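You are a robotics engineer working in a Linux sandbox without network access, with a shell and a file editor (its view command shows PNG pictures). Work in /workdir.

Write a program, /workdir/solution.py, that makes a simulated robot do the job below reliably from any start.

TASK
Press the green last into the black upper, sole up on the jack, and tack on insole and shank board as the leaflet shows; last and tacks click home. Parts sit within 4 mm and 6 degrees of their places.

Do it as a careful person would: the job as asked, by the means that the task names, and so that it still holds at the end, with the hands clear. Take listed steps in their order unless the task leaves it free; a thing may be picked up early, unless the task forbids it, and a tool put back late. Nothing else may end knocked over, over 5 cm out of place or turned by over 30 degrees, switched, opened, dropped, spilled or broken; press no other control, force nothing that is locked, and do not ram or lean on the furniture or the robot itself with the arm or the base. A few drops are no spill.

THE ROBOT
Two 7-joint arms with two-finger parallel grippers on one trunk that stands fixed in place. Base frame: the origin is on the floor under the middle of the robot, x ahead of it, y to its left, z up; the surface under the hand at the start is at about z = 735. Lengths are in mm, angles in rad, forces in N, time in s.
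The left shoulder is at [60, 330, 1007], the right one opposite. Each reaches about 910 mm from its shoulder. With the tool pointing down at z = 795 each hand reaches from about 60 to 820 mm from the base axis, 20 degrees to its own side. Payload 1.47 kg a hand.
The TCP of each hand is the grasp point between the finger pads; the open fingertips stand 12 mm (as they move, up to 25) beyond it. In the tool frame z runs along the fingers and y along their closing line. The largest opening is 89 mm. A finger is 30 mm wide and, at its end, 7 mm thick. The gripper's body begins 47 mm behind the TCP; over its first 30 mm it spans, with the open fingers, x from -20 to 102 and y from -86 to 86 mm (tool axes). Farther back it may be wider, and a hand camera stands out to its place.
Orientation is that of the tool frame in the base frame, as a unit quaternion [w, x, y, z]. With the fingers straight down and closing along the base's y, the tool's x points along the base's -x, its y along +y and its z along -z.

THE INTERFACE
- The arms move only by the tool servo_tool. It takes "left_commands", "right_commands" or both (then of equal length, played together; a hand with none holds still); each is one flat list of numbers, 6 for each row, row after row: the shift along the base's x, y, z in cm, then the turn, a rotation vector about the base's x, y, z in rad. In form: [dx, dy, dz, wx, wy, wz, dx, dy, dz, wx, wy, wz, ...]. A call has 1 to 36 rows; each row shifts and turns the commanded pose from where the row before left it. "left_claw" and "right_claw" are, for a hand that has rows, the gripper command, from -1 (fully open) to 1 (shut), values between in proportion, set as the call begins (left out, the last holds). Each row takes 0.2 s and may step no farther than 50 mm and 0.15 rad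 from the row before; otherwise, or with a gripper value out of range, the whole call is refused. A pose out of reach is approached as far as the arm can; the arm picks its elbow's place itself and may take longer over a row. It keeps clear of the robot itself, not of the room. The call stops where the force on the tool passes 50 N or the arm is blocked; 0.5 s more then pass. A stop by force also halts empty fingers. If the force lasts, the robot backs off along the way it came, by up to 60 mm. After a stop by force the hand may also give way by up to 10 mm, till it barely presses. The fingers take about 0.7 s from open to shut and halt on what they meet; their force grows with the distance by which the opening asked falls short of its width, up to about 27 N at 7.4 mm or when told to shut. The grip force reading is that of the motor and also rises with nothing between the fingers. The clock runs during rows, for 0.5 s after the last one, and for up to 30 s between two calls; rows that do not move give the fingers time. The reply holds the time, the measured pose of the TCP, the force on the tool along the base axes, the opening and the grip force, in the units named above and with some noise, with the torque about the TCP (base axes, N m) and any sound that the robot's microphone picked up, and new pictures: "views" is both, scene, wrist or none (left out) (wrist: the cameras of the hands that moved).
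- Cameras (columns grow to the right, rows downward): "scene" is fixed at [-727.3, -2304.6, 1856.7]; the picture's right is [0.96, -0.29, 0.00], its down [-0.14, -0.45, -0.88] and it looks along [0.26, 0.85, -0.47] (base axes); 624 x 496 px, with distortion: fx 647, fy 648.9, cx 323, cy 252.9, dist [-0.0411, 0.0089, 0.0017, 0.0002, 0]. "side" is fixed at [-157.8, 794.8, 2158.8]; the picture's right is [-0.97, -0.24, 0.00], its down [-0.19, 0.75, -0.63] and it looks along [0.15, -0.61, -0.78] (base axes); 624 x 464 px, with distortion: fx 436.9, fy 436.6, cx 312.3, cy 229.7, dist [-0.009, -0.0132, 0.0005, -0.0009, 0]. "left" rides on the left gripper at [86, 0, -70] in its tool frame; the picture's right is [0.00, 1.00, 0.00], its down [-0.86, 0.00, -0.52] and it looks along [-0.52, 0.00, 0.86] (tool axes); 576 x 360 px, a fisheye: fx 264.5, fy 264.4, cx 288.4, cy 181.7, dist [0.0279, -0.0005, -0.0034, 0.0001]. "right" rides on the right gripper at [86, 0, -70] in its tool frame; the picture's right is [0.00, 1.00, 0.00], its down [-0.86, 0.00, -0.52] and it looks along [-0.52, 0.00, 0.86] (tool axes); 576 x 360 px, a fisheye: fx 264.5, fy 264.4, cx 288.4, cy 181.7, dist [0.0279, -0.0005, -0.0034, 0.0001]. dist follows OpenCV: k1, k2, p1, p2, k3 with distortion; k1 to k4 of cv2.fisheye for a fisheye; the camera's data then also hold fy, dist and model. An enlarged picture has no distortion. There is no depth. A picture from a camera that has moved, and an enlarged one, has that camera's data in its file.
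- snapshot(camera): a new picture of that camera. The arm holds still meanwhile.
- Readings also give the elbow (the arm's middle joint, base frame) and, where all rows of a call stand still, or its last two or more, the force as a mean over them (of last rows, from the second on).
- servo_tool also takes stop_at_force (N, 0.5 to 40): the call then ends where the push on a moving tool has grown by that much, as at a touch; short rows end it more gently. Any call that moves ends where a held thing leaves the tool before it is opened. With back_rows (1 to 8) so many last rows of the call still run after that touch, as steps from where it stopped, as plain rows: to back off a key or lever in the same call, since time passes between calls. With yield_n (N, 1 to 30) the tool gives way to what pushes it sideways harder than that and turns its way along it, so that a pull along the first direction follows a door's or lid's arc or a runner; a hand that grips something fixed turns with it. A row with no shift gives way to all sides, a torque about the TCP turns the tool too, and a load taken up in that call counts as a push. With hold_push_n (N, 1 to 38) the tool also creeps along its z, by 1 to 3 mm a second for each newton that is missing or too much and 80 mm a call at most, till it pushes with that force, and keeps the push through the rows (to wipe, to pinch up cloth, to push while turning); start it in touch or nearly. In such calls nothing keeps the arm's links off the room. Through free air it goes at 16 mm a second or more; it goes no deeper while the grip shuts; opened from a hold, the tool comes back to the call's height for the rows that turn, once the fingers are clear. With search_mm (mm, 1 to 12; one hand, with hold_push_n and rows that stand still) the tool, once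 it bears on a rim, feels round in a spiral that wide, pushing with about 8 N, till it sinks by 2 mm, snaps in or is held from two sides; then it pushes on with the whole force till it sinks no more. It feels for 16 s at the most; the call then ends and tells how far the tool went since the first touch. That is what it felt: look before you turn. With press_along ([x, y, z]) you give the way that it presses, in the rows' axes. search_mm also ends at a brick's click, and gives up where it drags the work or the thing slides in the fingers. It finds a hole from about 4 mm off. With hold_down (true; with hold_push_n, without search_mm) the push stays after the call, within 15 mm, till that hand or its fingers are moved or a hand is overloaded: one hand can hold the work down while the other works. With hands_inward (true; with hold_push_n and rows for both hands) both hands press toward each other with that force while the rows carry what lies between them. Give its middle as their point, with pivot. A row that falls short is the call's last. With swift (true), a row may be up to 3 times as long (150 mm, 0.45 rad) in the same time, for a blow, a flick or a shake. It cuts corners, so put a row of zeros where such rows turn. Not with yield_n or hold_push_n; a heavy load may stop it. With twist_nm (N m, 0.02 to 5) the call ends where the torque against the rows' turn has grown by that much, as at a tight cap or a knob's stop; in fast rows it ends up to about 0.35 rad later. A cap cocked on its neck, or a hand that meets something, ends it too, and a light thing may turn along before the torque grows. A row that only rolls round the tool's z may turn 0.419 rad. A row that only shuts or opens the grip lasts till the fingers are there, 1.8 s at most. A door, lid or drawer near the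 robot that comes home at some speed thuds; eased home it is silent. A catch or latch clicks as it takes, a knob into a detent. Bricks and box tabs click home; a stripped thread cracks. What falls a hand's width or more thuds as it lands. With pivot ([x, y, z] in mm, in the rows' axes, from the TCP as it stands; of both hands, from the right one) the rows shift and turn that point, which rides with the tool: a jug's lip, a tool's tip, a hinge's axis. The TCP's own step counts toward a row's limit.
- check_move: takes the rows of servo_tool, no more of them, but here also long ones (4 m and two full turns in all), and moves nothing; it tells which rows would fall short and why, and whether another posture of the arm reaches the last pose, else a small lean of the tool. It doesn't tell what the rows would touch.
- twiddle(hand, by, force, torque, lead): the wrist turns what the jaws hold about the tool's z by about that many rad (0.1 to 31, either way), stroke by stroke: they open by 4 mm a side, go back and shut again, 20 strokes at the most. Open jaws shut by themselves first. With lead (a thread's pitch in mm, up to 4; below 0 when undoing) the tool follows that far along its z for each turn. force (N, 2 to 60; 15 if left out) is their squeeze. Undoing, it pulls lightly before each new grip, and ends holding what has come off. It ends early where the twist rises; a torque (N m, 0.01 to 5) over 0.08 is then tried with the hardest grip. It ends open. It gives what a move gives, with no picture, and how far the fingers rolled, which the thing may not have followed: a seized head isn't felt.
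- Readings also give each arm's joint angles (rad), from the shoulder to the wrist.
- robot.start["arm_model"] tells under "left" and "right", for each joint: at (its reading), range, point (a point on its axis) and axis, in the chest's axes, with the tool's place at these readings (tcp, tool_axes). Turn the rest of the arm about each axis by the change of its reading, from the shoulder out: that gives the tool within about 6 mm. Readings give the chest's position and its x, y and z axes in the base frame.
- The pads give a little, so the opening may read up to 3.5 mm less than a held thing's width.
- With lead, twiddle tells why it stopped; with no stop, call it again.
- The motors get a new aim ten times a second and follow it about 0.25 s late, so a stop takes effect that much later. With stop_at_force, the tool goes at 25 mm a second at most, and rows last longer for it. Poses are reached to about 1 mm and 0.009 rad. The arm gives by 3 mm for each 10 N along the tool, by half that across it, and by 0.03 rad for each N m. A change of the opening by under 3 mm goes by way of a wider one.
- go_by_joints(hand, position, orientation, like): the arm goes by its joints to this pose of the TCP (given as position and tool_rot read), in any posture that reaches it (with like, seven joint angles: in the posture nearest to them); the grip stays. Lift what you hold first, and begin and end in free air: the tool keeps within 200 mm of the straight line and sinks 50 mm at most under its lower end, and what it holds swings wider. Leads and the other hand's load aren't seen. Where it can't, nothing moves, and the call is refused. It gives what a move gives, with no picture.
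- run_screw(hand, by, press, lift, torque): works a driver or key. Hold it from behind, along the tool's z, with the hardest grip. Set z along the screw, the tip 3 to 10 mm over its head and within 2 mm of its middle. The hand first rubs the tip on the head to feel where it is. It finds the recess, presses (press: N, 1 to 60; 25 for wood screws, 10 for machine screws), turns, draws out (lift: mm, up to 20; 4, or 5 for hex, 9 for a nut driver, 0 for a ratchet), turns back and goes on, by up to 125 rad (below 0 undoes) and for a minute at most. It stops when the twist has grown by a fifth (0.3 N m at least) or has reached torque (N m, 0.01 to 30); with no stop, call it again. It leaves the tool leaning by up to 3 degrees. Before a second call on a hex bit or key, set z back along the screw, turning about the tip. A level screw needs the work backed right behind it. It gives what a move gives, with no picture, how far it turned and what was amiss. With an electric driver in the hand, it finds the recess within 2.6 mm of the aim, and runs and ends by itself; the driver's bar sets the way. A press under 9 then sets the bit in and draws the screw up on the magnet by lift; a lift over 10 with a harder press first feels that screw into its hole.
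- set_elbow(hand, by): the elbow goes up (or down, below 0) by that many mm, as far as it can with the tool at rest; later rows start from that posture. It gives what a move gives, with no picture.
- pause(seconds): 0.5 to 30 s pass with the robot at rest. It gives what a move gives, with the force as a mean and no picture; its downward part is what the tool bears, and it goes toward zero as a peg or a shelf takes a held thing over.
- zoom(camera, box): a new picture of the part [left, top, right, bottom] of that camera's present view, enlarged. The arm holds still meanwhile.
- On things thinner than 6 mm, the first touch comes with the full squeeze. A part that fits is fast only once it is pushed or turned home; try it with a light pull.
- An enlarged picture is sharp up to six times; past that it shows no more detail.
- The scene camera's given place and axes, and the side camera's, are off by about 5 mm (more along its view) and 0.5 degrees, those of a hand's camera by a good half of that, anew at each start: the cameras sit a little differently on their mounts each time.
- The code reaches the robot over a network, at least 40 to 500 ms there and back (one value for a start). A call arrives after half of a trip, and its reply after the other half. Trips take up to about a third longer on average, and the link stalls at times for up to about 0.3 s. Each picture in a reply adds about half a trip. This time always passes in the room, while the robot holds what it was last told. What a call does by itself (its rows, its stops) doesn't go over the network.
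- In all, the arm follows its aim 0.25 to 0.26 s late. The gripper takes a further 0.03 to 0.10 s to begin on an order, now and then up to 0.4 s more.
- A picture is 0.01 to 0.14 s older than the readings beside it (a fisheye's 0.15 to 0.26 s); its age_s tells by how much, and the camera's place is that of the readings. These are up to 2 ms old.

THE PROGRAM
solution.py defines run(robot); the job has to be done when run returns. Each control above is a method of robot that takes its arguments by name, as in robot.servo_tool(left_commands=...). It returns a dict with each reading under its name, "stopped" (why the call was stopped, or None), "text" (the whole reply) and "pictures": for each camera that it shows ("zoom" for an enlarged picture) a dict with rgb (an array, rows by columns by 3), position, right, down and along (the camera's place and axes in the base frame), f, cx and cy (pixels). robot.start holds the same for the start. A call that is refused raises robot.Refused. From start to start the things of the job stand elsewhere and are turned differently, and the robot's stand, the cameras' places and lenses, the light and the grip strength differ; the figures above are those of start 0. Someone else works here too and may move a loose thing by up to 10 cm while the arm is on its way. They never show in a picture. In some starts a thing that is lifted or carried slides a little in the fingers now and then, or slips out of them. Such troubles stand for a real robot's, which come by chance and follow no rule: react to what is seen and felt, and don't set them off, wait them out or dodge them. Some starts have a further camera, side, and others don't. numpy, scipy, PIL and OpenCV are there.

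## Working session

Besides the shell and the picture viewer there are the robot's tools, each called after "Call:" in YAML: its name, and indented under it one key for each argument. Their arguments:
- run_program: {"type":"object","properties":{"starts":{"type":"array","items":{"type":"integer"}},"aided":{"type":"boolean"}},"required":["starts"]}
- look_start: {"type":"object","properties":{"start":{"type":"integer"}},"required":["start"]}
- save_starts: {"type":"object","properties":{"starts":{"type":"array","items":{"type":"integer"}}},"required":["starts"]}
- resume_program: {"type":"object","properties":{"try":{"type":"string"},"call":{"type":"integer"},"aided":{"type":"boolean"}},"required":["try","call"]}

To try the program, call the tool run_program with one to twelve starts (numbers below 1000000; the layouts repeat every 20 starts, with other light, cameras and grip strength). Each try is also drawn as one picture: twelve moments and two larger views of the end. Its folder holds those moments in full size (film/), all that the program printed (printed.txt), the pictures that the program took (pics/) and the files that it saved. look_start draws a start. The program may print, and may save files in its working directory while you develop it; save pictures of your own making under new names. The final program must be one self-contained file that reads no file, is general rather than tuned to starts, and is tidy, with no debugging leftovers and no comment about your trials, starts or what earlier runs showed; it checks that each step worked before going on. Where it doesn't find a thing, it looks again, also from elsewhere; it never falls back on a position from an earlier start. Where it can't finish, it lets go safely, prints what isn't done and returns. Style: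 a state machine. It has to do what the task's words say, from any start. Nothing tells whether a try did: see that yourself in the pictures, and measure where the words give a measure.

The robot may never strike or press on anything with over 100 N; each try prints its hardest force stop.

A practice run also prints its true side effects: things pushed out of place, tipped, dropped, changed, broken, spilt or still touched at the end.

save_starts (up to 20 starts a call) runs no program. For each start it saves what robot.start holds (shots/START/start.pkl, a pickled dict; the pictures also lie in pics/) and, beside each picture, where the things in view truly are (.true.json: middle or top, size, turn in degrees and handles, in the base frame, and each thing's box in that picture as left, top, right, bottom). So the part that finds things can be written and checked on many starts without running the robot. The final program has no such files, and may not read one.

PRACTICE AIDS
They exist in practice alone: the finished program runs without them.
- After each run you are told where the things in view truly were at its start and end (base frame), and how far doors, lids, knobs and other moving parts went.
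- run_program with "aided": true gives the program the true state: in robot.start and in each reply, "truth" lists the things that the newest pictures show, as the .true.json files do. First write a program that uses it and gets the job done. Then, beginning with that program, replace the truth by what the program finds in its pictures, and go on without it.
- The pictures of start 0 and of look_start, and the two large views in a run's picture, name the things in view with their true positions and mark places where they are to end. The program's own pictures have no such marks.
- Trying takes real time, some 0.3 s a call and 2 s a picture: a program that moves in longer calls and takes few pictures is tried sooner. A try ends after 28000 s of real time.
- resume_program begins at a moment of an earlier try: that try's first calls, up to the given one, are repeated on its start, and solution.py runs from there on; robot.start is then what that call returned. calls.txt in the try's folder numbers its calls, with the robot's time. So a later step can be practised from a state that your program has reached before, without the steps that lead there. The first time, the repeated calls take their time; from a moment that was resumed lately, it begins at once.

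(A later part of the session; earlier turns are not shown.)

```bash
cd /workdir && ls runs/041_start316 && head -c 1500 runs/041_start316/calls.txt; wc -l runs/041_start316/calls.txt; cat src/30_arm.py
```

```text
calls.txt
film
film.png
pics
printed.txt
solution.py
1 3.6 s go_by_joints
2 7.0 s go_by_joints
3 8.6 s go_by_joints
4 9.8 s pause
5 9.9 s zoom
6 13.5 s go_by_joints
7 14.6 s pause
8 14.7 s zoom
9 17.4 s go_by_joints
10 18.4 s pause
11 18.5 s zoom
12 20.3 s go_by_joints
13 22.0 s go_by_joints
14 23.1 s pause
15 23.2 s zoom
16 26.1 s go_by_joints
17 27.2 s pause
18 27.2 s zoom
19 29.5 s go_by_joints
20 30.6 s pause
21 30.7 s zoom
22 32.9 s go_by_joints
23 42.9 s go_by_joints
24 44.0 s pause
25 44.0 s zoom
26 52.6 s go_by_joints
27 60.0 s go_by_joints
28 61.1 s pause
29 61.2 s zoom
30 65.4 s go_by_joints
31 66.5 s pause
32 66.5 s zoom
33 72.3 s go_by_joints
34 73.4 s pause
35 73.5 s zoom
36 76.0 s go_by_joints
37 77.1 s pause
38 77.2 s zoom
39 79.4 s go_by_joints
40 80.5 s pause
41 80.6 s zoom
42 82.5 s go_by_joints
43 83.6 s pause
44 83.7 s zoom
45 85.8 s go_by_joints
46 86.9 s pause
47 87.0 s zoom
48 89.1 s go_by_joints
49 92.2 s go_by_joints
50 93.2 s pause
51 93.3 s zoom
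52 95.1 s go_by_joints
53 96.2 s pause
54 96.2 s zoom
55 98.1 s go_by_joints
56 99.1 s pause
57 99.2 s zoom
58 102.0 s go_by_joints
59 103.1 s pause
60 103.2 s zoom
61 105.8 s go_by_joints
62 106.9 s pause
63 107.0 s zoom
64 108.8 s go_by_joints
65 109.9 s pause
66 110.0 s zoom
67 112.1 s go_by_joints
68 113.2 s pause
69 113.3 s zoom
70 115.7 s go_by_joints
71 118.2 s go_by_joints
72 119.2 s pause
73 119.3 s zoom
74 121.7 s go_by_joints
75 122.7 s pause
76 122.8 s zoom
77 128.3 s go_by_joints
78 129.3 s pause
79 129.4 s zoom
80 138.0 s go_by_joints
81 139.0 s 606 runs/041_start316/calls.txt


# ---------------------------------------------------------------- the arms


class Trouble(Exception):
    """A step did not go as it should; the state machine decides what to do about it."""


class Refusal(Trouble):
    """The robot would not make a move."""


class Arm:
    REST = np.array([0, 0, 0, 1.5, 0, 1.2, 0])

    def __init__(self, cell, name):
        self.cell, self.name = cell, name
        start = cell.robot.start
        model = start["arm_model"][name]
        chest = Pose(start["chest position"], np.transpose(start["chest axes"]))
        self.zero, (self.low, self.high) = np.array(model["at"]), np.transpose(model["range"])
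        self.pivots, self.axes = chest @ model["point"], unit(np.array(model["axis"]) @ chest.R.T)
        self.tool = chest @ Pose(model["tcp"], Rotation.from_matrix(np.transpose(model["tool_axes"])).as_matrix())
        self.cross = np.array([np.cross(np.eye(3), a) for a in self.axes])
        self.side = 1 if name == "left" else -1
        self.lens = start["pictures"].get(name)
        self.mount, self.mat = Pose(), None
        self.grip, self.asked = None, OPEN

    def reading(self, key):
        return np.array(self.cell.reply[f"{self.name}_{key}"], float)

    @property
    def pose(self):
        return Pose(self.reading("position"), Rotation.from_quat(np.roll(self.reading("tool_rot"), -1)).as_matrix())

    @property
    def joints(self):
        return self.reading("joint angles")

    @property
    def gap(self):
        return float(self.reading("finger_gap"))

    @property
    def other(self):
        return self.cell.left if self is self.cell.right else self.cell.right

    # -- kinematics

    def forward(self, joints):
        by = (joints - self.zero)[:, None, None]
        turns = np.eye(3) + np.sin(by) * self.cross + (1 - np.cos(by)) * self.cross @ self.cross
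        R, t, pivots, axes = np.eye(3), np.zeros(3), np.zeros((7, 3)), np.zeros((7, 3))
        for i in range(7):
            pivots[i], axes[i] = R @ self.pivots[i] + t, R @ self.axes[i]
            R = R @ turns[i]
            t = pivots[i] - R @ self.pivots[i]
        return Pose(R @ self.tool.p + t, R @ self.tool.R), pivots, axes

    def inverse(self, goal, joints, settle=0):
        """Joint angles for a pose, found from the given ones; for some steps they are drawn toward a tidy posture."""
        for step in range(settle + 20):
            pose, pivots, axes = self.forward(joints)
            miss = np.r_[(goal.p - pose.p) / 300, rotvec(goal.R @ pose.R.T)]
            if step >= settle and np.abs(miss).max() < 2e-3:
                return joints
            J = np.vstack([np.cross(axes, pose.p - pivots).T / 300, axes.T])
            inverse = J.T @ np.linalg.inv(J @ J.T + 1e-3 * np.eye(6))
            move = inverse @ miss
            if step < settle:
                pull = (self.REST - joints) * [0.3, 0.1, 0.5, 0, 0.15, 0.1, 0.1]
                move += pull - inverse @ J @ pull
            joints = np.clip(joints + move * min(1, 0.5 / np.abs(move).max()), self.low + 0.05, self.high - 0.05)
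        return None

    def ease(self, joints):
        """How far (rad) a posture is from the joints' stops, a straight arm and a straight wrist."""
        return min((joints - self.low).min(), (self.high - joints).min(), joints[3] - 0.3, joints[5] - 0.15)

    def posture(self, goal):
        """An easy posture for the pose, elbow up, or None."""
        out = goal.p - 200 * goal.R[:, 2] - self.pivots[0]
        sign = self.axes[0][2]
        swing = np.arctan2(out[1], out[0])
        level = turn(Z, -np.degrees(swing)) @ goal.R
        for roll in (0.0, 1.0):
            seed = self.REST + [sign * swing, 0, 0, 0.5, roll * sign * np.sign(level[1, 2]) * 1.4, 0, 0]
            tool = self.forward(seed)[0]
            about = rotvec(goal.R @ tool.R.T) @ self.forward(seed)[2][6]
            seed[6] = np.clip(about, -2.8, 2.8)
            joints = self.inverse(goal, seed, settle=14)
            if joints is not None and self.ease(joints) > 0.12:
                return joints
        return None

    def follow(self, poses, joints):
        """The postures along a line of poses, or None where the arm cannot follow it with ease."""
        path = []
        for pose in poses:
            joints = self.inverse(pose, joints)
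            if joints is None or self.ease(joints) < 0.04:
                return None
            path.append(joints)
        return path

    # -- clearance

    def links(self, joints):
        """Balls (middles, radii) that stand for the arm from the shoulder to the gripper's body."""
        pose, pivots, _ = self.forward(joints)
        spine = [pivots[1], pivots[3], pivots[4], pivots[6], pose.p - 125 * pose.R[:, 2]]
        middles = np.concatenate([np.linspace(a, b, n) for a, b, n in zip(spine, spine[1:], (5, 8, 3, 2))])
        return middles, np.r_[np.full(5, 70), np.linspace(70, 55, 8), np.full(3, 52), 48, 45]

    def clearance(self, joints):
        """The least distance from the arm, the hand and its load to the room and the other arm."""
        pose = self.forward(joints)[0]
        points = pose @ self.skin(3)
        middles, radii = self.links(joints)
        everything, size = np.vstack([points, middles]), np.r_[np.zeros(len(points)), radii]
        theirs, their_size = self.other.balls()
        apart = cdist(everything, theirs) - their_size - size[:, None]
        return float(min((self.cell.distance(everything) - size).min(), apart.min()))

    def skin(self, every):
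        """Some of the points on the hand and on what it holds, in the tool frame."""
        points = hand_points(int(self.gap))[::every]
        return np.vstack([points, self.grip.held @ self.grip.part.points]) if self.grip else points

    def balls(self):
        middles, radii = self.links(self.joints)
        points = self.pose @ self.skin(4)[::3]
        return np.vstack([middles, points]), np.r_[radii, np.full(len(points), 8.0)]

    # -- motion

    def line(self, goal, start=None, step=40.0, swing=0.13):
        start = start or self.pose
        shift, about = goal.p - start.p, rotvec(goal.R @ start.R.T)
        count = int(np.ceil(max(np.linalg.norm(shift) / step, np.linalg.norm(about) / swing, 1)))
        shares = np.arange(1, count + 1) / count
        if count > 3:
            shares = np.cumsum(np.r_[0.3, 0.7, np.ones(count - 2), 0.7, 0.3]) / count
        return [start.nudged(s * np.r_[shift, about]) for s in shares]

    def servo(self, rows, **options):
        return self.cell.call("servo_tool", **{f"{self.name}_commands": np.ravel(rows).tolist()}, **options)

    def play(self, poses, **options):
        """Sends the poses as rows. Returns why the arm was stopped, or None."""
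        rows = [np.r_[(b.p - a.p) / 10, rotvec(b.R @ a.R.T)] for a, b in zip([self.pose] + poses, poses)]
        for i in range(0, len(rows), 36):
            reply = self.servo(rows[i:i + 36], **options)
            if reply["stopped"]:
                return reply["stopped"]
        return None

    def glide(self, goal, step=40.0, swing=0.13):
        """A straight move through free air."""
        stopped = self.play(self.line(goal, step=step, swing=swing))
        if stopped or self.pose.off(goal)[0] > 8:
            raise Trouble(f"the {self.name} arm did not get where it should ({stopped})")

    def feel(self, goal, force, step=5.0):
        """A slow straight move that ends at a touch. Returns whether it did."""
        stopped = self.play(self.line(goal, step=step), stop_at_force=force)
        if self.grip and not self.holds():
            raise Trouble(f"the {self.grip.part.name} has left the {self.name} hand")
        if not stopped and self.pose.off(goal)[0] > 3:  # it still pushes, with too little force for a stop
            self.play([self.pose.shifted(self.pose.p - goal.p)])
            return True
        return stopped is not None

    def trim(self, goal):
        """Takes out the millimetre by which a move falls short."""
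        if max(self.pose.off(goal)) > 3:
            self.glide(goal, step=8, swing=0.04)
        for _ in range(3):
            far, turned = self.pose.off(goal)
            if far < 0.55 and turned < 0.4:
                break
            self.play([self.pose.nudged(0.6 * np.r_[goal.p - self.pose.p, rotvec(goal.R @ self.pose.R.T)])])

    def rise(self, by, step=20.0):
        """Goes straight up; at the end of its reach the arm draws in as well."""
        goal = self.pose.shifted(by * Z)
        if by > 35 and not self.follow([goal], self.joints):
            goal = goal.shifted(by / 2 * unit((self.pivots[0] - goal.p) * [1, 1, 0]))
        self.glide(goal, step=step)

    def claw(self, gap):
        """Opens or shuts the fingers to this gap; 0 is the full squeeze."""
        gap = min(float(gap), OPEN)
        if gap != self.asked:
            self.asked = gap
            self.servo(np.zeros(6), **{f"{self.name}_claw": 1 - 2 * gap / OPEN})

    def holds(self):
        return self.gap > self.asked + 2.5

    def take(self, part, pose, gap, source=None):
        """Shuts the fingers on a part that has this pose."""
        self.claw(gap)
        if not self.holds():
            raise Trouble(f"the {self.name} hand did not get hold of the {part.name}")
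        self.grip = Grip(part, self.pose.inv @ pose, source or pose)

    def release(self, gap):
        self.grip = None
        self.claw(gap)

    def set_down(self, lowest, gap):
        if self.feel(lowest, 2, step=4):
            self.rise(0.5)
        self.release(gap)
        self.rise(90)

    def withdraw(self):
        """Lets go and backs out along the fingers, if they may be close to something."""
        self.release(max(self.gap, self.asked) + 12)
        if self.clearance(self.joints) < 30:
            self.play(self.line(self.pose @ Pose(-80 * Z), step=20))

    def press(self, goal, clicks):
        """Pushes toward the goal, harder each time, till so many things have clicked home."""
        for force in (5, 10, 16, 24):
            if self.cell.clicks >= clicks or not self.feel(goal, force, step=3 if force > 5 else 5):
                break

    def route(self, goal, joints, margin):
        """Postures from here to the goal whose connections keep clear: direct, or by way of drawn-back ones."""
        here = self.joints
        least = min(margin, self.clearance(here) - 1, self.clearance(joints) - 1)

        def free(a, b):
            count = int(np.abs(b - a).max() / 0.09) + 2
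            floor = min(self.forward(a)[0].p[2], self.forward(b)[0].p[2]) - 45
            return all(self.forward(q)[0].p[2] > floor and self.clearance(q) > least for q in np.linspace(a, b, count))

        def drawn_back(pose, start):
            shifts = 60 * Z, [-30, 0, 130], [-80, 0, 200], -80 * pose.R[:, 2], [0, 110 * self.side, 60]
            postures = (self.inverse(pose.shifted(shift), start) for shift in shifts)
            return [start] + [q for q in postures if q is not None and free(start, q)]

        if free(here, joints):
            return [joints]
        outs, ins, home = drawn_back(self.pose, here), drawn_back(goal, joints), self.posture(self.home)
        chains = itertools.chain(
            ([a, b] for a, b in itertools.product(outs, ins) if free(a, b)),
            ([a, home, b] for a in outs if free(a, home) for b in ins if free(home, b)))
        chain = next(chains, None)
        return chain and [q for q in chain if q is not here and q is not joints] + [joints]

    def travel(self, goal, joints=None):
        """A long move, by the joints, that keeps clear of the room and the other arm."""
        joints = self.posture(goal) if joints is None else joints
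        free = joints is not None and self.clearance(joints) > -4
        route = free and (self.route(goal, joints, 20) or self.route(goal, joints, 8))
        if not route:
            raise Trouble(f"the {self.name} arm has no way to {np.round(goal.p)}")
        for q in route:
            self.leap(q, goal if q is joints else None)

    def leap(self, joints, pose=None, splits=2):
        """One move by the joints, or several shorter ones if the robot finds no way for it."""
        pose = pose or self.forward(joints)[0]
        try:
            reply = self.cell.call("go_by_joints", hand=self.name, position=pose.p.tolist(), like=joints.tolist(),
                                   orientation=np.roll(Rotation.from_matrix(pose.R).as_quat(), 1).tolist())
        except Refusal:
            if not splits:
                raise
            self.leap((self.joints + joints) / 2, None, splits - 1)
            self.leap(joints, pose, splits - 1)
        else:
            if reply["stopped"] or self.pose.off(pose)[0] > 10:
                raise Trouble(f"the {self.name} arm was stopped on its way ({reply['stopped']})")

    def sweep(self, goal, joints):
        """Poses along the straight line to the goal, which turn as the hand would on its way to this posture."""
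        count = int(max(self.pose.off(goal)[0] / 25, np.abs(joints - self.joints).sum() / 0.13)) + 2
        places, postures = np.linspace(self.pose.p, goal.p, count), np.linspace(self.joints, joints, count)
        return [Pose(p, self.forward(q)[0].R) for p, q in zip(places[1:-1], postures[1:-1])] + [goal]

    def straight_way(self, goal, joints):
        """Poses along the straight line to the goal, if the arm can follow them and keeps clear; else None."""
        for poses in [self.line(goal, step=25, swing=0.1)] + ([] if joints is None else [self.sweep(goal, joints)]):
            path = self.follow(poses, self.joints)
            room = path and self.ease(path[-1]) > 0.12 and [self.clearance(q) for q in [self.joints] + path]
            if room and min(room) > min(20.0, room[0] - 1, room[-1] - 1):
                return poses
        return None

    def carry(self, goal, joints=None):
        """A long move with a load: straight and smooth if that is free, else by the joints."""
        joints = self.posture(goal) if joints is None else joints
        stopped = self.play(self.straight_way(goal, joints) or [])
        if stopped:
            raise Trouble(f"the {self.name} arm was stopped on its way ({stopped})")
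        if max(self.pose.off(goal)) > 6:
            self.travel(goal, joints)

    def carry_low(self, goal):
        """Brings the load to the goal, or over it, at the lowest level that is free: so it cannot fall far."""
        for _ in range(4):
            self.rise(max(goal.p[2] - self.pose.p[2], 25))
            over = goal.shifted((self.pose.p[2] - goal.p[2]) * Z)
            if self.straight_way(over, self.posture(over)):
                return self.carry(over)
        return self.carry(goal)

    def reaches(self, goal, margin=-np.inf):
        """The posture for a pose, if the arm can take it up with this much room round it; else None."""
        joints = self.posture(goal)
        return joints if joints is not None and self.clearance(joints) > margin else None

    @property
    def home(self):
        return Pose([360, 1.15 * self.pivots[0][1], 1060], DOWNWARD)

    def park(self):
        if self.pose.off(self.home)[0] > 20:
            if not self.other.grip and not self.route(self.home, self.posture(self.home), 20):
                with contextlib.suppress(Trouble):
                    self.other.travel(self.other.home)
            self.travel(self.home)

    # -- the hand's camera

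    def picture(self, target, radius):
        """An enlarged picture of a ball round the target."""
        if not self.cell.still:
            self.cell.call("pause", seconds=0.5)
        self.lens = self.lens or self.cell.call("snapshot", camera=self.name)["pictures"][self.name]
        whole = View(self.lens, self.pose @ CAMERA, self.mount)
        half = int(np.clip(radius * whole.scale(target), 24, 175))
        u, v = (int(c) for c in np.clip(whole.project(target), half, np.array(whole.rgb.shape[1::-1]) - half))
        reply = self.cell.call("zoom", camera=self.name, box=[u - half, v - half, u + half, v + half])
        hands = [self.pose @ solid for solid in in_the_way(self.gap)]
        hands += [self.other.pose @ solid for solid in hand_solids(self.other.gap)]
        return View(reply["pictures"]["zoom"], self.pose @ CAMERA, self.mount, self.mat, hands)

    def aim(self, target, distance, directions, rolls=(0, 45, -45, 90, -90, 135, -135, 180)):
        """Brings the camera so far from the target, in the first of the directions that can be taken up.

        A direction is a tilt from straight above and the azimuth toward which it tilts. Returns whether it could.
        """
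        for (tilt, azimuth), roll in itertools.product(directions, rolls):
            R = turn(turn(Z, azimuth) @ Y, tilt) @ turn(Z, roll) @ DOWNWARD @ turn(Y, CAMERA_TILT)
            pose = Pose(target - R @ (CAMERA.p + distance * CAMERA.R[:, 2]), R)
            joints = self.reaches(pose, 22.0)
            if joints is not None and self.route(pose, joints, 20.0):
                with contextlib.suppress(Refusal):
                    self.travel(pose, joints)
                    return True
        return False

    def beside(self, tilt):
        """Directions from the arm's own side, with about this tilt."""
        return [(tilt + by, azimuth * self.side) for azimuth in (90, 120, 150) for by in (0, -12, 12) if tilt + by < 85]

    def look(self, target, radius, distance, *choices):
        """One picture for each list of directions from which the camera can see the target; at least one."""
        views = [self.picture(target, radius) for directions in choices if self.aim(target, distance, directions)]
        if not views:
            raise Trouble(f"the {self.name} camera cannot get a view of {np.round(target)}")
        return views
```

```bash
cd /workdir && sed -n 1,430p src/40_job.py
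```

```text
# ---------------------------------------------------------------- the job

State = enum.Enum("State", """SURVEY CALIBRATE NEXT PICK_SHOE TURN_SHOE SEAT_SHOE CHECK_JACK PRESS_LAST
                              PICK_SHEET SLIDE_SHEET LAY_SHEET CHECK_SHEET
                              FIND_TACK PICK_TACK MOVE_TACK DRIVE_TACK PRESS_TACK INSPECT RECOVER GIVE_UP DONE""")

STRAYS = Tack("clearing of the jack", 0, 0)  # tacks that lie where the shoe would cover them are first laid aside
PARTS = (UPPER, LAST, INSOLE, SHANK, *TACKS)
ABOVE = [(0, 0), (12, 180), (25, 180)]
PATIENCE = 10  # troubles with one part before giving up
LATEST = 2700  # seconds after which nothing is tried anew


class Job:
    """Each state is a method that returns the next state, or raises Trouble, which leads to RECOVER."""

    def __init__(self, robot):
        self.cell = Cell(robot)
        self.left, self.right = self.cell.arms
        self.blocks = self.cell.blocks
        self.todo = [STRAYS, *PARTS]
        self.troubles = collections.Counter()
        self.uncalibrated = [self.right, self.left]
        self.views, self.rounds, self.heads, self.seen = [], 0, [], {}
        self.jack = self.jack_view = self.plan = self.seat = self.tack = None

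    def run(self):
        state = State.SURVEY
        while state is not State.DONE:
            try:
                state = getattr(self, state.name.lower())()
            except Exception as trouble:  # whatever goes wrong, the hands must end up safe
                print(f"{state.name}: {trouble}")
                state = State.DONE if state is State.GIVE_UP else State.RECOVER

    @property
    def part(self):
        return self.todo[0] if self.todo else None

    @property
    def holder(self):
        return next((arm for arm in self.cell.arms if arm.grip), None)

    @property
    def worker(self):
        """The arm that works at the jack: the right one, on the side of the sheets, if it reaches there with ease."""
        tool = Pose(self.jack @ [-30, 0, 220], DOWNWARD)
        return self.right if self.right.posture(tool) is not None else self.left

    @property
    def placed(self):
        """The parts that are on the jack once the present one is."""
        return [part for part in PARTS if part not in self.todo[1:]]

    @property
    def latches(self):
        """How many things should have clicked home by the end of the present step."""
        return sum(part is LAST or part in TACKS for part in self.placed)

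    def finished(self):
        print(f"done: {self.todo.pop(0).name}")
        return State.NEXT

    def next(self):
        if self.jack is None:
            return State.SURVEY
        if self.uncalibrated:
            return State.CALIBRATE
        if self.part is None:
            return State.INSPECT
        return {Shoe: State.PICK_SHOE, Sheet: State.PICK_SHEET, Tack: State.FIND_TACK}[type(self.part)]

    # -- looking round

    def look_round(self):
        """Wide views of the bench, from other places each time."""
        shift = np.array([(0, 0, 0), (-70, 50, 0), (50, -60, 0)][self.rounds % 3])
        self.rounds, views = self.rounds + 1, []
        for arm in self.cell.arms:
            arm.park()
            arm.claw(OPEN)
        for arm, places in ((self.left, ((450, 400, 0), (680, 280, 25), (480, 170, 0))),
                            (self.right, ((450, -280, 0), (680, -120, 25), (480, -30, 0)))):
            targets = [(shift + [x, y, BENCH], [(tilt, 180), (tilt + 15, 180)]) for x, y, tilt in places]
            own = [arm.picture(target, 400) for target, directions in targets if arm.aim(target, 400, directions)]
            arm.park()
            for view in own:
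                arm.mat = view.mat = mat_tones(own)
            views += own
        self.views, self.plan = views, Plan(views, np.array([560, 0, BENCH]), 620, 4.0)
        self.spot_heads()

    def spot_heads(self):
        """Notes the spots in the wide views that may be tacks, but not those printed on a leaflet."""
        spots = []
        for view in self.views:
            for pixel, mask in find_heads(view, BENCH):
                spot, around = self.under(view, pixel), cv2.dilate(np.uint8(mask), disc(10)) > mask
                if paint(view, "mat")[around].mean() > 0.4 or not any(b.shades(spot) for b in self.blocks["leaflets"]):
                    spots.append((np.linalg.norm(pixel - view.centre), spot))
        self.heads = []
        for _, spot in sorted(spots, key=first):
            if all(np.linalg.norm(spot - other) > 15 for other in self.heads):
                self.heads.append(spot)

    def under(self, view, pixel):
        """Where the head of a tack is that shows at this pixel: on the shoe's sole or else on the bench."""
        if self.seat is not None:
            spot = view.on_plane(pixel, self.seat.p + 11 * Z)
            if cv2.pointPolygonTest(np.float32(INSOLE.outline), tuple((self.seat.inv @ spot)[:2]), True) > -6:
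                return spot
        return view.on_plane(pixel, (BENCH + 10) * Z)

    def leads(self, pattern, level, least):
        """The poses on the bench at which the wide views show something like the pattern, best first."""
        if not self.views:
            self.look_round()
        found = [pattern.search(view, view.on_plane(view.centre, level * Z), 320) for view in self.views]
        poses = []
        for score, pose in sorted(found, key=first, reverse=True):
            if score > least and self.plan.inset(pose.p) > -15 and all(pose.off(other)[0] > 40 for other in poses):
                poses.append(pose)
        return poses

    def places(self, part):
        """Where to look for a shoe or a sheet: first where it was last seen, then by the wide views."""
        if part in self.seen:
            yield self.seen.pop(part)
        if isinstance(part, Sheet):
            yield from self.leads(part.pattern, BENCH + RAILS + THICK, 0.55)
        else:
            yield from (pose for pose in self.leads(part.pattern, BENCH, 0.3) if pose.off(self.jack)[0] > 45)
        if self.troubles[part]:
            yield self.seat @ part.on_seat if isinstance(part, Sheet) else self.jack @ SHOE_ON_JACK

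    def survey(self):
        """Finds the jack and what stands in the arms' way. Till then the bench is taken to be full of things."""
        self.blocks["bench"] = [Block(Pose(), (150, 1100), (-1000, 1000), (0, BENCH + 90))]
        self.blocks["leaflets"] = [Block(Pose(BENCH * Z), (540, 1100), (-1000, 1000), (0, 270), LEAN)]
        for rough in self.leads(JACK, BENCH, 0.45):
            self.blocks["leaflets"] = self.plan.leaflets(rough.p[0] + 130) or self.blocks["leaflets"]
            view = self.left.look(rough.p, 170, 300, ABOVE)[0]
            score, jack = JACK.search(view, rough.p, 25, heading(rough.R[:, 0]), 12)
            if score > 0.55:
                break
        else:
            raise Trouble("the jack is not in sight")
        self.jack, self.jack_view = jack, view
        self.blocks.update(jack_blocks(jack))
        self.spot_heads()
        for shoe in (UPPER, LAST):
            for rough in itertools.islice(self.places(shoe), 1):
                self.seen[shoe] = rough
                self.blocks[shoe] = shoe.blocks(shoe.resting(rough.p, heading(rough.R[:, 0]), 180))
        self.blocks["bench"] = [Block(Pose(), (150, 1100), (-1000, 1000), (0, BENCH + 25))]
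        self.left.park()
        return State.NEXT

    def calibrate(self):
        """Learns how a camera sits on its hand, from the holes of the two sheets seen from many sides."""
        arm, sheets = self.uncalibrated[0], {}
        for sheet in (INSOLE, SHANK):
            for rough in itertools.islice(self.places(sheet), 1):
                self.seen[sheet], sheets[sheet] = rough, []
        if INSOLE not in sheets:
            raise Trouble("the insole is not in sight")
        target = self.seen[INSOLE] @ [-10, -35, 0]
        for tilt, azimuth, distance, roll in ((0, 0, 300, 0), (35, 90, 240, 0), (30, 135, 240, 70), (35, 180, 240, -60),
                                              (30, -90, 240, 0), (0, 0, 200, 0), (25, 0, 240, 0)):
            directions = [(tilt, azimuth * arm.side), (tilt - 12, azimuth * arm.side)]
            if arm.aim(target, distance, directions, rolls=arm.side * np.array([roll, roll / 2, 30, -30])):
                view = arm.picture(target, 125)
                for sheet, sightings in sheets.items():
                    rough = self.seen[sheet]
                    score, pose = sheet.pattern.best(view, rough.p, 20, 1.5, [heading(rough.R[:, 0])])
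                    sightings += sight_holes([view], pose, sheet.holes, 5) if score > 0.55 else []
        arm.park()
        sheets = {sheet: sightings for sheet, sightings in sheets.items() if len(sightings) >= 3 * len(sheet.holes)}
        if INSOLE not in sheets:
            raise Trouble("the insole's holes were seen too seldom")
        mount, miss = fit_mount(list(sheets.values()), [self.seen[sheet] for sheet in sheets])
        if miss > 0.5:
            raise Trouble(f"the views of the {arm.name} camera do not agree")
        self.uncalibrated.pop(0).mount = mount
        if arm is self.left:
            self.jack_view.pose = self.jack_view.given @ mount
            self.jack = JACK.search(self.jack_view, self.jack.p, 12, heading(self.jack.R[:, 0]), 6)[1]
            self.blocks.update(jack_blocks(self.jack))
        return State.NEXT

    # -- upper and last

    def find_shoe(self, shoe):
        for rough in self.places(shoe):
            arm = self.cell.nearer(rough.p)[0]
            arm.other.park()
            near = np.r_[rough.p[:2], max(BENCH + 40, rough.p[2] - 40)]
            views = arm.look(near, 170, 310, ABOVE, arm.beside(40), [(40, 180), (28, 180), (30, 0)])
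            attitudes = [turn(Z, heading(rough.R[:, 0]) + yaw) for yaw in (0, 15, -15, 180, 195, 165)]
            guesses = rough, shoe.pattern.search(views[0], np.r_[rough.p[:2], BENCH], 50)[1]
            fits = [fit_shape(shoe.solid, views, guess, [8, 8, 8, 6, 6, 6]) for guess in guesses]
            agree, pose = max(fit_loose_shoe(shoe, views, near, attitudes), *fits, key=first)
            if agree > 0.52:
                self.blocks[shoe] = shoe.blocks(pose)
                return pose
        raise Trouble(f"the {shoe.name} is not where it was seen")

    def measure_shoe(self, arm, *tilts):
        """Fits the shoe in a hand to views from the other one, of which the first shows its profile."""
        shoe, held = arm.grip.part, arm.grip.held
        views = arm.other.look(arm.pose @ held @ shoe.solid.middle, 165, 300, *map(arm.other.beside, tilts))
        swung = [arm.pose @ Pose(R=turn(Y, swing)) @ held for swing in range(-78, 79, 6)]
        guesses = arm.pose @ held, max(match_shoe(shoe, views[0], swung, 25), key=first)[1]
        agree, pose = max((fit_shape(shoe.solid, views, guess, [8, 8, 8, 5, 5, 5]) for guess in guesses), key=first)
        if agree < 0.6:
            agree, pose = fit_loose_shoe(shoe, views, pose @ shoe.solid.middle, [pose.R for pose in swung[3::4]])
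        if agree < 0.55 or len(views) < 2:
            raise Trouble(f"the {shoe.name} cannot be made out in the {arm.name} hand")
        arm.grip = arm.grip._replace(held=arm.pose.inv @ pose)

    def seating(self, arm, held, tips=(0,)):
        """The tool's pose that puts a held shoe on the jack, tipped by the first of these angles in reach; or None."""
        for tip in tips:
            tool = self.jack @ SHOE_ON_JACK @ Pose(40 * Z, turn(Y, tip)) @ Pose(-40 * Z) @ held.inv
            if all(arm.posture(tool.shifted(height * Z)) is not None for height in (120, 0)):
                return tool
        return None

    def sole_grips(self, arm, shoe):
        """The grips by the sole with which the arm can put the shoe on the jack, even if it tips in the fingers."""
        return (grip for grip in shoe.sole_grips if all(self.seating(arm, grip.inv, [tip]) for tip in (-6, 6)))

    def shoe_ways(self, shoe, pose):
        """The arms and tool poses that come at the shoe from above, best first, and the pose that they give it."""
        grips = list(itertools.product(self.cell.arms, shoe.other_grips))
        if pose.R[2, 2] < 0:
            grips += [(arm, grip) for arm in self.cell.nearer(pose.p) for grip in self.sole_grips(arm, shoe)]
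        ways = []
        for roll, (arm, grip) in itertools.product((0, 18, -18), grips):
            rolled = pose @ Pose(30 * Z, turn(X, roll)) @ Pose(-30 * Z)
            slant = angle((rolled @ grip).R[:, 2], -Z)
            if slant < 55:
                ways.append(((slant + 1.5 * abs(roll)) // 20, (arm, rolled @ grip, rolled)))
        return [way for _, way in sorted(ways, key=first)]

    def confirm_shoe(self, arm, pose):
        """Sees that the shoe still lies as it did when the hand set out for it."""
        view = arm.picture(pose.p, 170)
        agree, now = fit_shape(self.part.solid, [view], pose, [4, 4, 0.3, 0.3, 0.3, 3], reach=(8, 4, 3))
        if agree < 0.45 or now.off(pose)[0] > 6:
            raise Trouble(f"the {self.part.name} has been moved")

    def pick_shoe(self):
        """Takes the shoe however it lies. Unless that is by the sole, it has to be turned over."""
        shoe = self.part
        pose = self.find_shoe(shoe)
        for arm, tool, rolled in self.shoe_ways(shoe, pose):
            before, points = tool @ Pose(-70 * Z), tool @ hand_points(OPEN)
            room = min(self.cell.distance(points, (shoe, "bench")).min() + 4, points[:, 2].min() - BENCH)
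            joints = arm.posture(before)
            if joints is not None and room > 2 and arm.follow([tool], joints):
                break
        else:
            raise Trouble(f"the fingers cannot get at the {shoe.name}")
        arm.other.park()
        arm.claw(OPEN)
        arm.travel(before, joints)
        self.confirm_shoe(arm, pose)
        if arm.feel(tool, 6, step=8):
            raise Trouble(f"the fingers met something on their way to the {shoe.name}")
        self.confirm_shoe(arm, pose)
        arm.take(shoe, rolled, 0)
        del self.blocks[shoe]
        self.lift_shoe(arm)
        return self.with_shoe(arm)

    def lift_shoe(self, arm):
        """A shoe from near the bench's end is kept low till it is further in, so that it cannot fall over the edge."""
        arm.rise(28)
        inward = (self.jack.p + 160 * Y - arm.pose @ arm.grip.held @ self.part.solid.middle) * [1, 1, 0]
        way = arm.line(arm.pose.shifted(inward))
        room = min(self.cell.distance(tool @ arm.skin(3), ["bench"]).min() for tool in way)
        if inward[1] < -15 and room > 15 and arm.follow(way, arm.joints):
            arm.glide(way[-1], step=20)
        arm.rise(np.clip(930 - arm.pose.p[2], 42, 92))

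    def with_shoe(self, arm):
        return State.SEAT_SHOE if arm.grip.held.R[2, 2] > 0.5 else State.TURN_SHOE

    def handover(self, giver, shoe):
        """Where to hold the shoe out, beside the jack and well inside the bench, and the grip for the other hand."""
        side, held, grips = giver.side, giver.grip.held, list(self.sole_grips(giver.other, shoe))
        attitudes = turn(X, -90 * side), turn(Y, 180) @ turn(X, -90 * side), DOWNWARD, turn(Z, 180) @ DOWNWARD
        for up, aside, ahead, R in itertools.product((230, 260), (140, 80, 200, 0), (0, -60, 50, -120), attitudes):
            offer = Pose(self.jack.p + [ahead, aside * side, up] - R @ shoe.solid.middle, R)
            if (R @ held.R[2])[1] * side < -0.3 and giver.reaches(offer @ held.inv, 20) is not None:
                for grip in grips:
                    if all(giver.other.posture(offer @ grip @ Pose(-back * Z)) is not None for back in (0, 90)):
                        return offer, grip
        raise Trouble(f"there is no room to turn the {shoe.name} over")

    def turn_shoe(self):
        """One hand holds the shoe out on its side, and the other one takes it by the sole."""
        shoe, giver = self.part, self.holder
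        taker, source = giver.other, giver.grip.source
        offer, grip = self.handover(giver, shoe)
        upright = giver.pose.shifted((offer.p - giver.pose.p) * [1, 1, 0] + 35 * giver.side * Y)
        if giver.pose.R[2, 2] < -0.7 and giver.reaches(upright, 20) is not None:
            giver.carry(upright)
        giver.carry(offer @ giver.grip.held.inv)
        taker.claw(OPEN)
        self.measure_shoe(giver, 25, 75)
        if self.with_shoe(giver) is State.SEAT_SHOE:
            taker.park()
            return State.SEAT_SHOE
        if (giver.pose @ giver.grip.held).off(offer)[1] > 5:
            giver.carry(offer @ giver.grip.held.inv)
        pose = giver.pose @ giver.grip.held
        taker.travel(pose @ grip @ Pose(-80 * Z))
        if taker.feel(pose @ grip, 6, step=8):
            raise Trouble(f"the {taker.name} hand met the {shoe.name} too soon")
        taker.take(shoe, pose, 0, source)
        giver.release(OPEN)
        giver.glide(giver.pose @ Pose(-110 * Z), step=25)
        giver.park()
        return State.SEAT_SHOE

    def seat_shoe(self):
        """Lowers the upper onto the jack, or the last into the upper till the fingers meet its rim."""
        shoe, arm = self.part, self.holder

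        def seating():
            tool = self.seating(arm, arm.grip.held, (0, 5, -5, 10, -10, 15, -15, 22, -22))
            if tool is None:
                raise Trouble(f"the {shoe.name} cannot be held level over the jack")
            return tool

        arm.carry(seating().shifted(120 * Z))
        self.measure_shoe(arm, 80, 50)
        tool = seating()
        arm.glide(tool.shifted(110 * Z), step=15, swing=0.06)
        allowed = (8 if shoe is UPPER else 34) + angle((tool @ arm.grip.held).R[:, 2], -Z)
        for aside in (0 * Y, -arm.side * Y, arm.side * Y, X, -X):
            arm.trim(tool.shifted(3.5 * aside + (arm.pose.p[2] - tool.p[2]) * Z))
            arm.feel(tool.shifted(3.5 * aside - 4 * Z), 4, step=6)
            short = arm.pose.p[2] - tool.p[2]
            if short < allowed:
                break
            arm.rise(8)
        else:
            raise Trouble(f"the {shoe.name} met something {short:.0f} mm over its seat")
        arm.release(arm.gap + 26)
        self.blocks["shoe"] = UPPER.blocks(self.jack @ SHOE_ON_JACK)
        arm.glide(arm.pose @ Pose(-70 * Z), step=20)
        return State.CHECK_JACK if shoe is UPPER else State.PRESS_LAST

    def check_jack(self):
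        """Sees what is on the jack by now. A last that fell may have landed in the upper, or knocked it off."""
        goal = self.jack @ SHOE_ON_JACK
        self.right.park()
        self.left.claw(OPEN)
        views = self.left.look(goal @ [0, 0, 30], 165, 300, self.left.beside(55), ABOVE)
        agree, pose = fit_shape(UPPER.solid, views, goal, [5, 5, 3, 3, 3, 3])
        if agree < 0.55:
            perched = (goal.shifted(15 * way + 10 * Z) for way in (X, -X, Y, -Y))
            fits = (fit_shape(UPPER.solid, views, guess, [8, 8, 8, 6, 6, 6]) for guess in perched)
            agree, pose = max(fits, key=first)
        if agree < 0.55 or max(pose.off(goal)) > 6:
            self.blocks[UPPER] = self.blocks.get(UPPER, []) + [Block(self.jack, (-150, 150), (-70, 70), (0, 150))]
            self.seen.update({UPPER: pose} if agree > 0.55 else {})
            if self.blocks.pop("shoe", None):
                self.todo = [UPPER] + [part for part in self.todo if part is not UPPER]
                raise Trouble("the upper does not sit on the jack")
            return State.PICK_SHOE
        self.blocks.pop(UPPER, None)
        self.blocks["shoe"] = UPPER.blocks(goal)
        if self.part is UPPER:
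            return self.finished()
        self.left.park()
        return State.PRESS_LAST if self.measure_holes(LAST_HOLES, self.jack @ SEAT_ON_JACK) else State.PICK_SHOE

    def measure_holes(self, holes, pose):
        """The pose of the last or of a sheet on it, by its holes as seen from above and from the side; or None."""
        target, arm = pose @ [-10, 0, 0], self.worker
        views = arm.look(target, 105, 220, ABOVE) + arm.other.look(target, 105, 260, arm.other.beside(50))
        return fit_holes(sight_holes(views, pose, holes, 9), pose, len(holes) + 1, rise=4, tilt=1.5)

    def press_home(self, seat):
        """Presses with shut fingers on the tacks and on the sole, till all that should have clicked home has."""
        sole = THICK * sum(isinstance(part, Sheet) for part in self.placed)
        spots = [tack.hole + HEAD * Z for tack in TACKS[::-1] if tack in self.placed]
        for spot in spots + [np.array([x, 0, sole]) for x in (-47, -66, 40, -66)]:
            if self.cell.clicks >= self.latches:
                break
            tool = seat @ Pose(spot + tip_reach(0) * Z, DOWNWARD)
            arm = self.worker if self.worker.posture(tool) is not None else self.worker.other
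            arm.other.park()
            arm.claw(0)
            arm.carry(tool.shifted(50 * Z))
            arm.press(tool.shifted(-12 * Z), self.latches)
            arm.glide(tool.shifted(60 * Z), step=20)
        for arm in self.cell.arms:
            arm.claw(OPEN)

    def press_last(self):
        seat = self.jack @ SEAT_ON_JACK
        self.press_home(seat)
        self.seat = self.measure_holes(LAST_HOLES, seat)
        if self.seat is None or self.cell.clicks < self.latches and self.seat.p[2] > seat.p[2] + 2:
            raise Trouble("the last has not gone home")
        return self.finished()

    # -- insole and shank board

    def find_sheet(self, sheet, arm):
        for rough in self.places(sheet):
            views = arm.look(rough @ sheet.points.mean(0), 145, 260, ABOVE, arm.beside(30))
            score, pose = sheet.pattern.search(views[0], rough.p, 45, heading(rough.R[:, 0]), 24)
            sightings = sight_holes(views, pose, sheet.holes, 10) if score > 0.6 else []
            pose = fit_holes(sightings, pose, len(sheet.holes) + 1, rise=15, tilt=2)
            if pose is not None:
                return pose
        raise Trouble(f"the {sheet.name} is not where it was seen")

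    def room_at_sheet(self, pose):
        return self.room_for(pose @ self.part.grip, self.part.width + 16, pose.p[2] - THICK)

    def pick_sheet(self):
```

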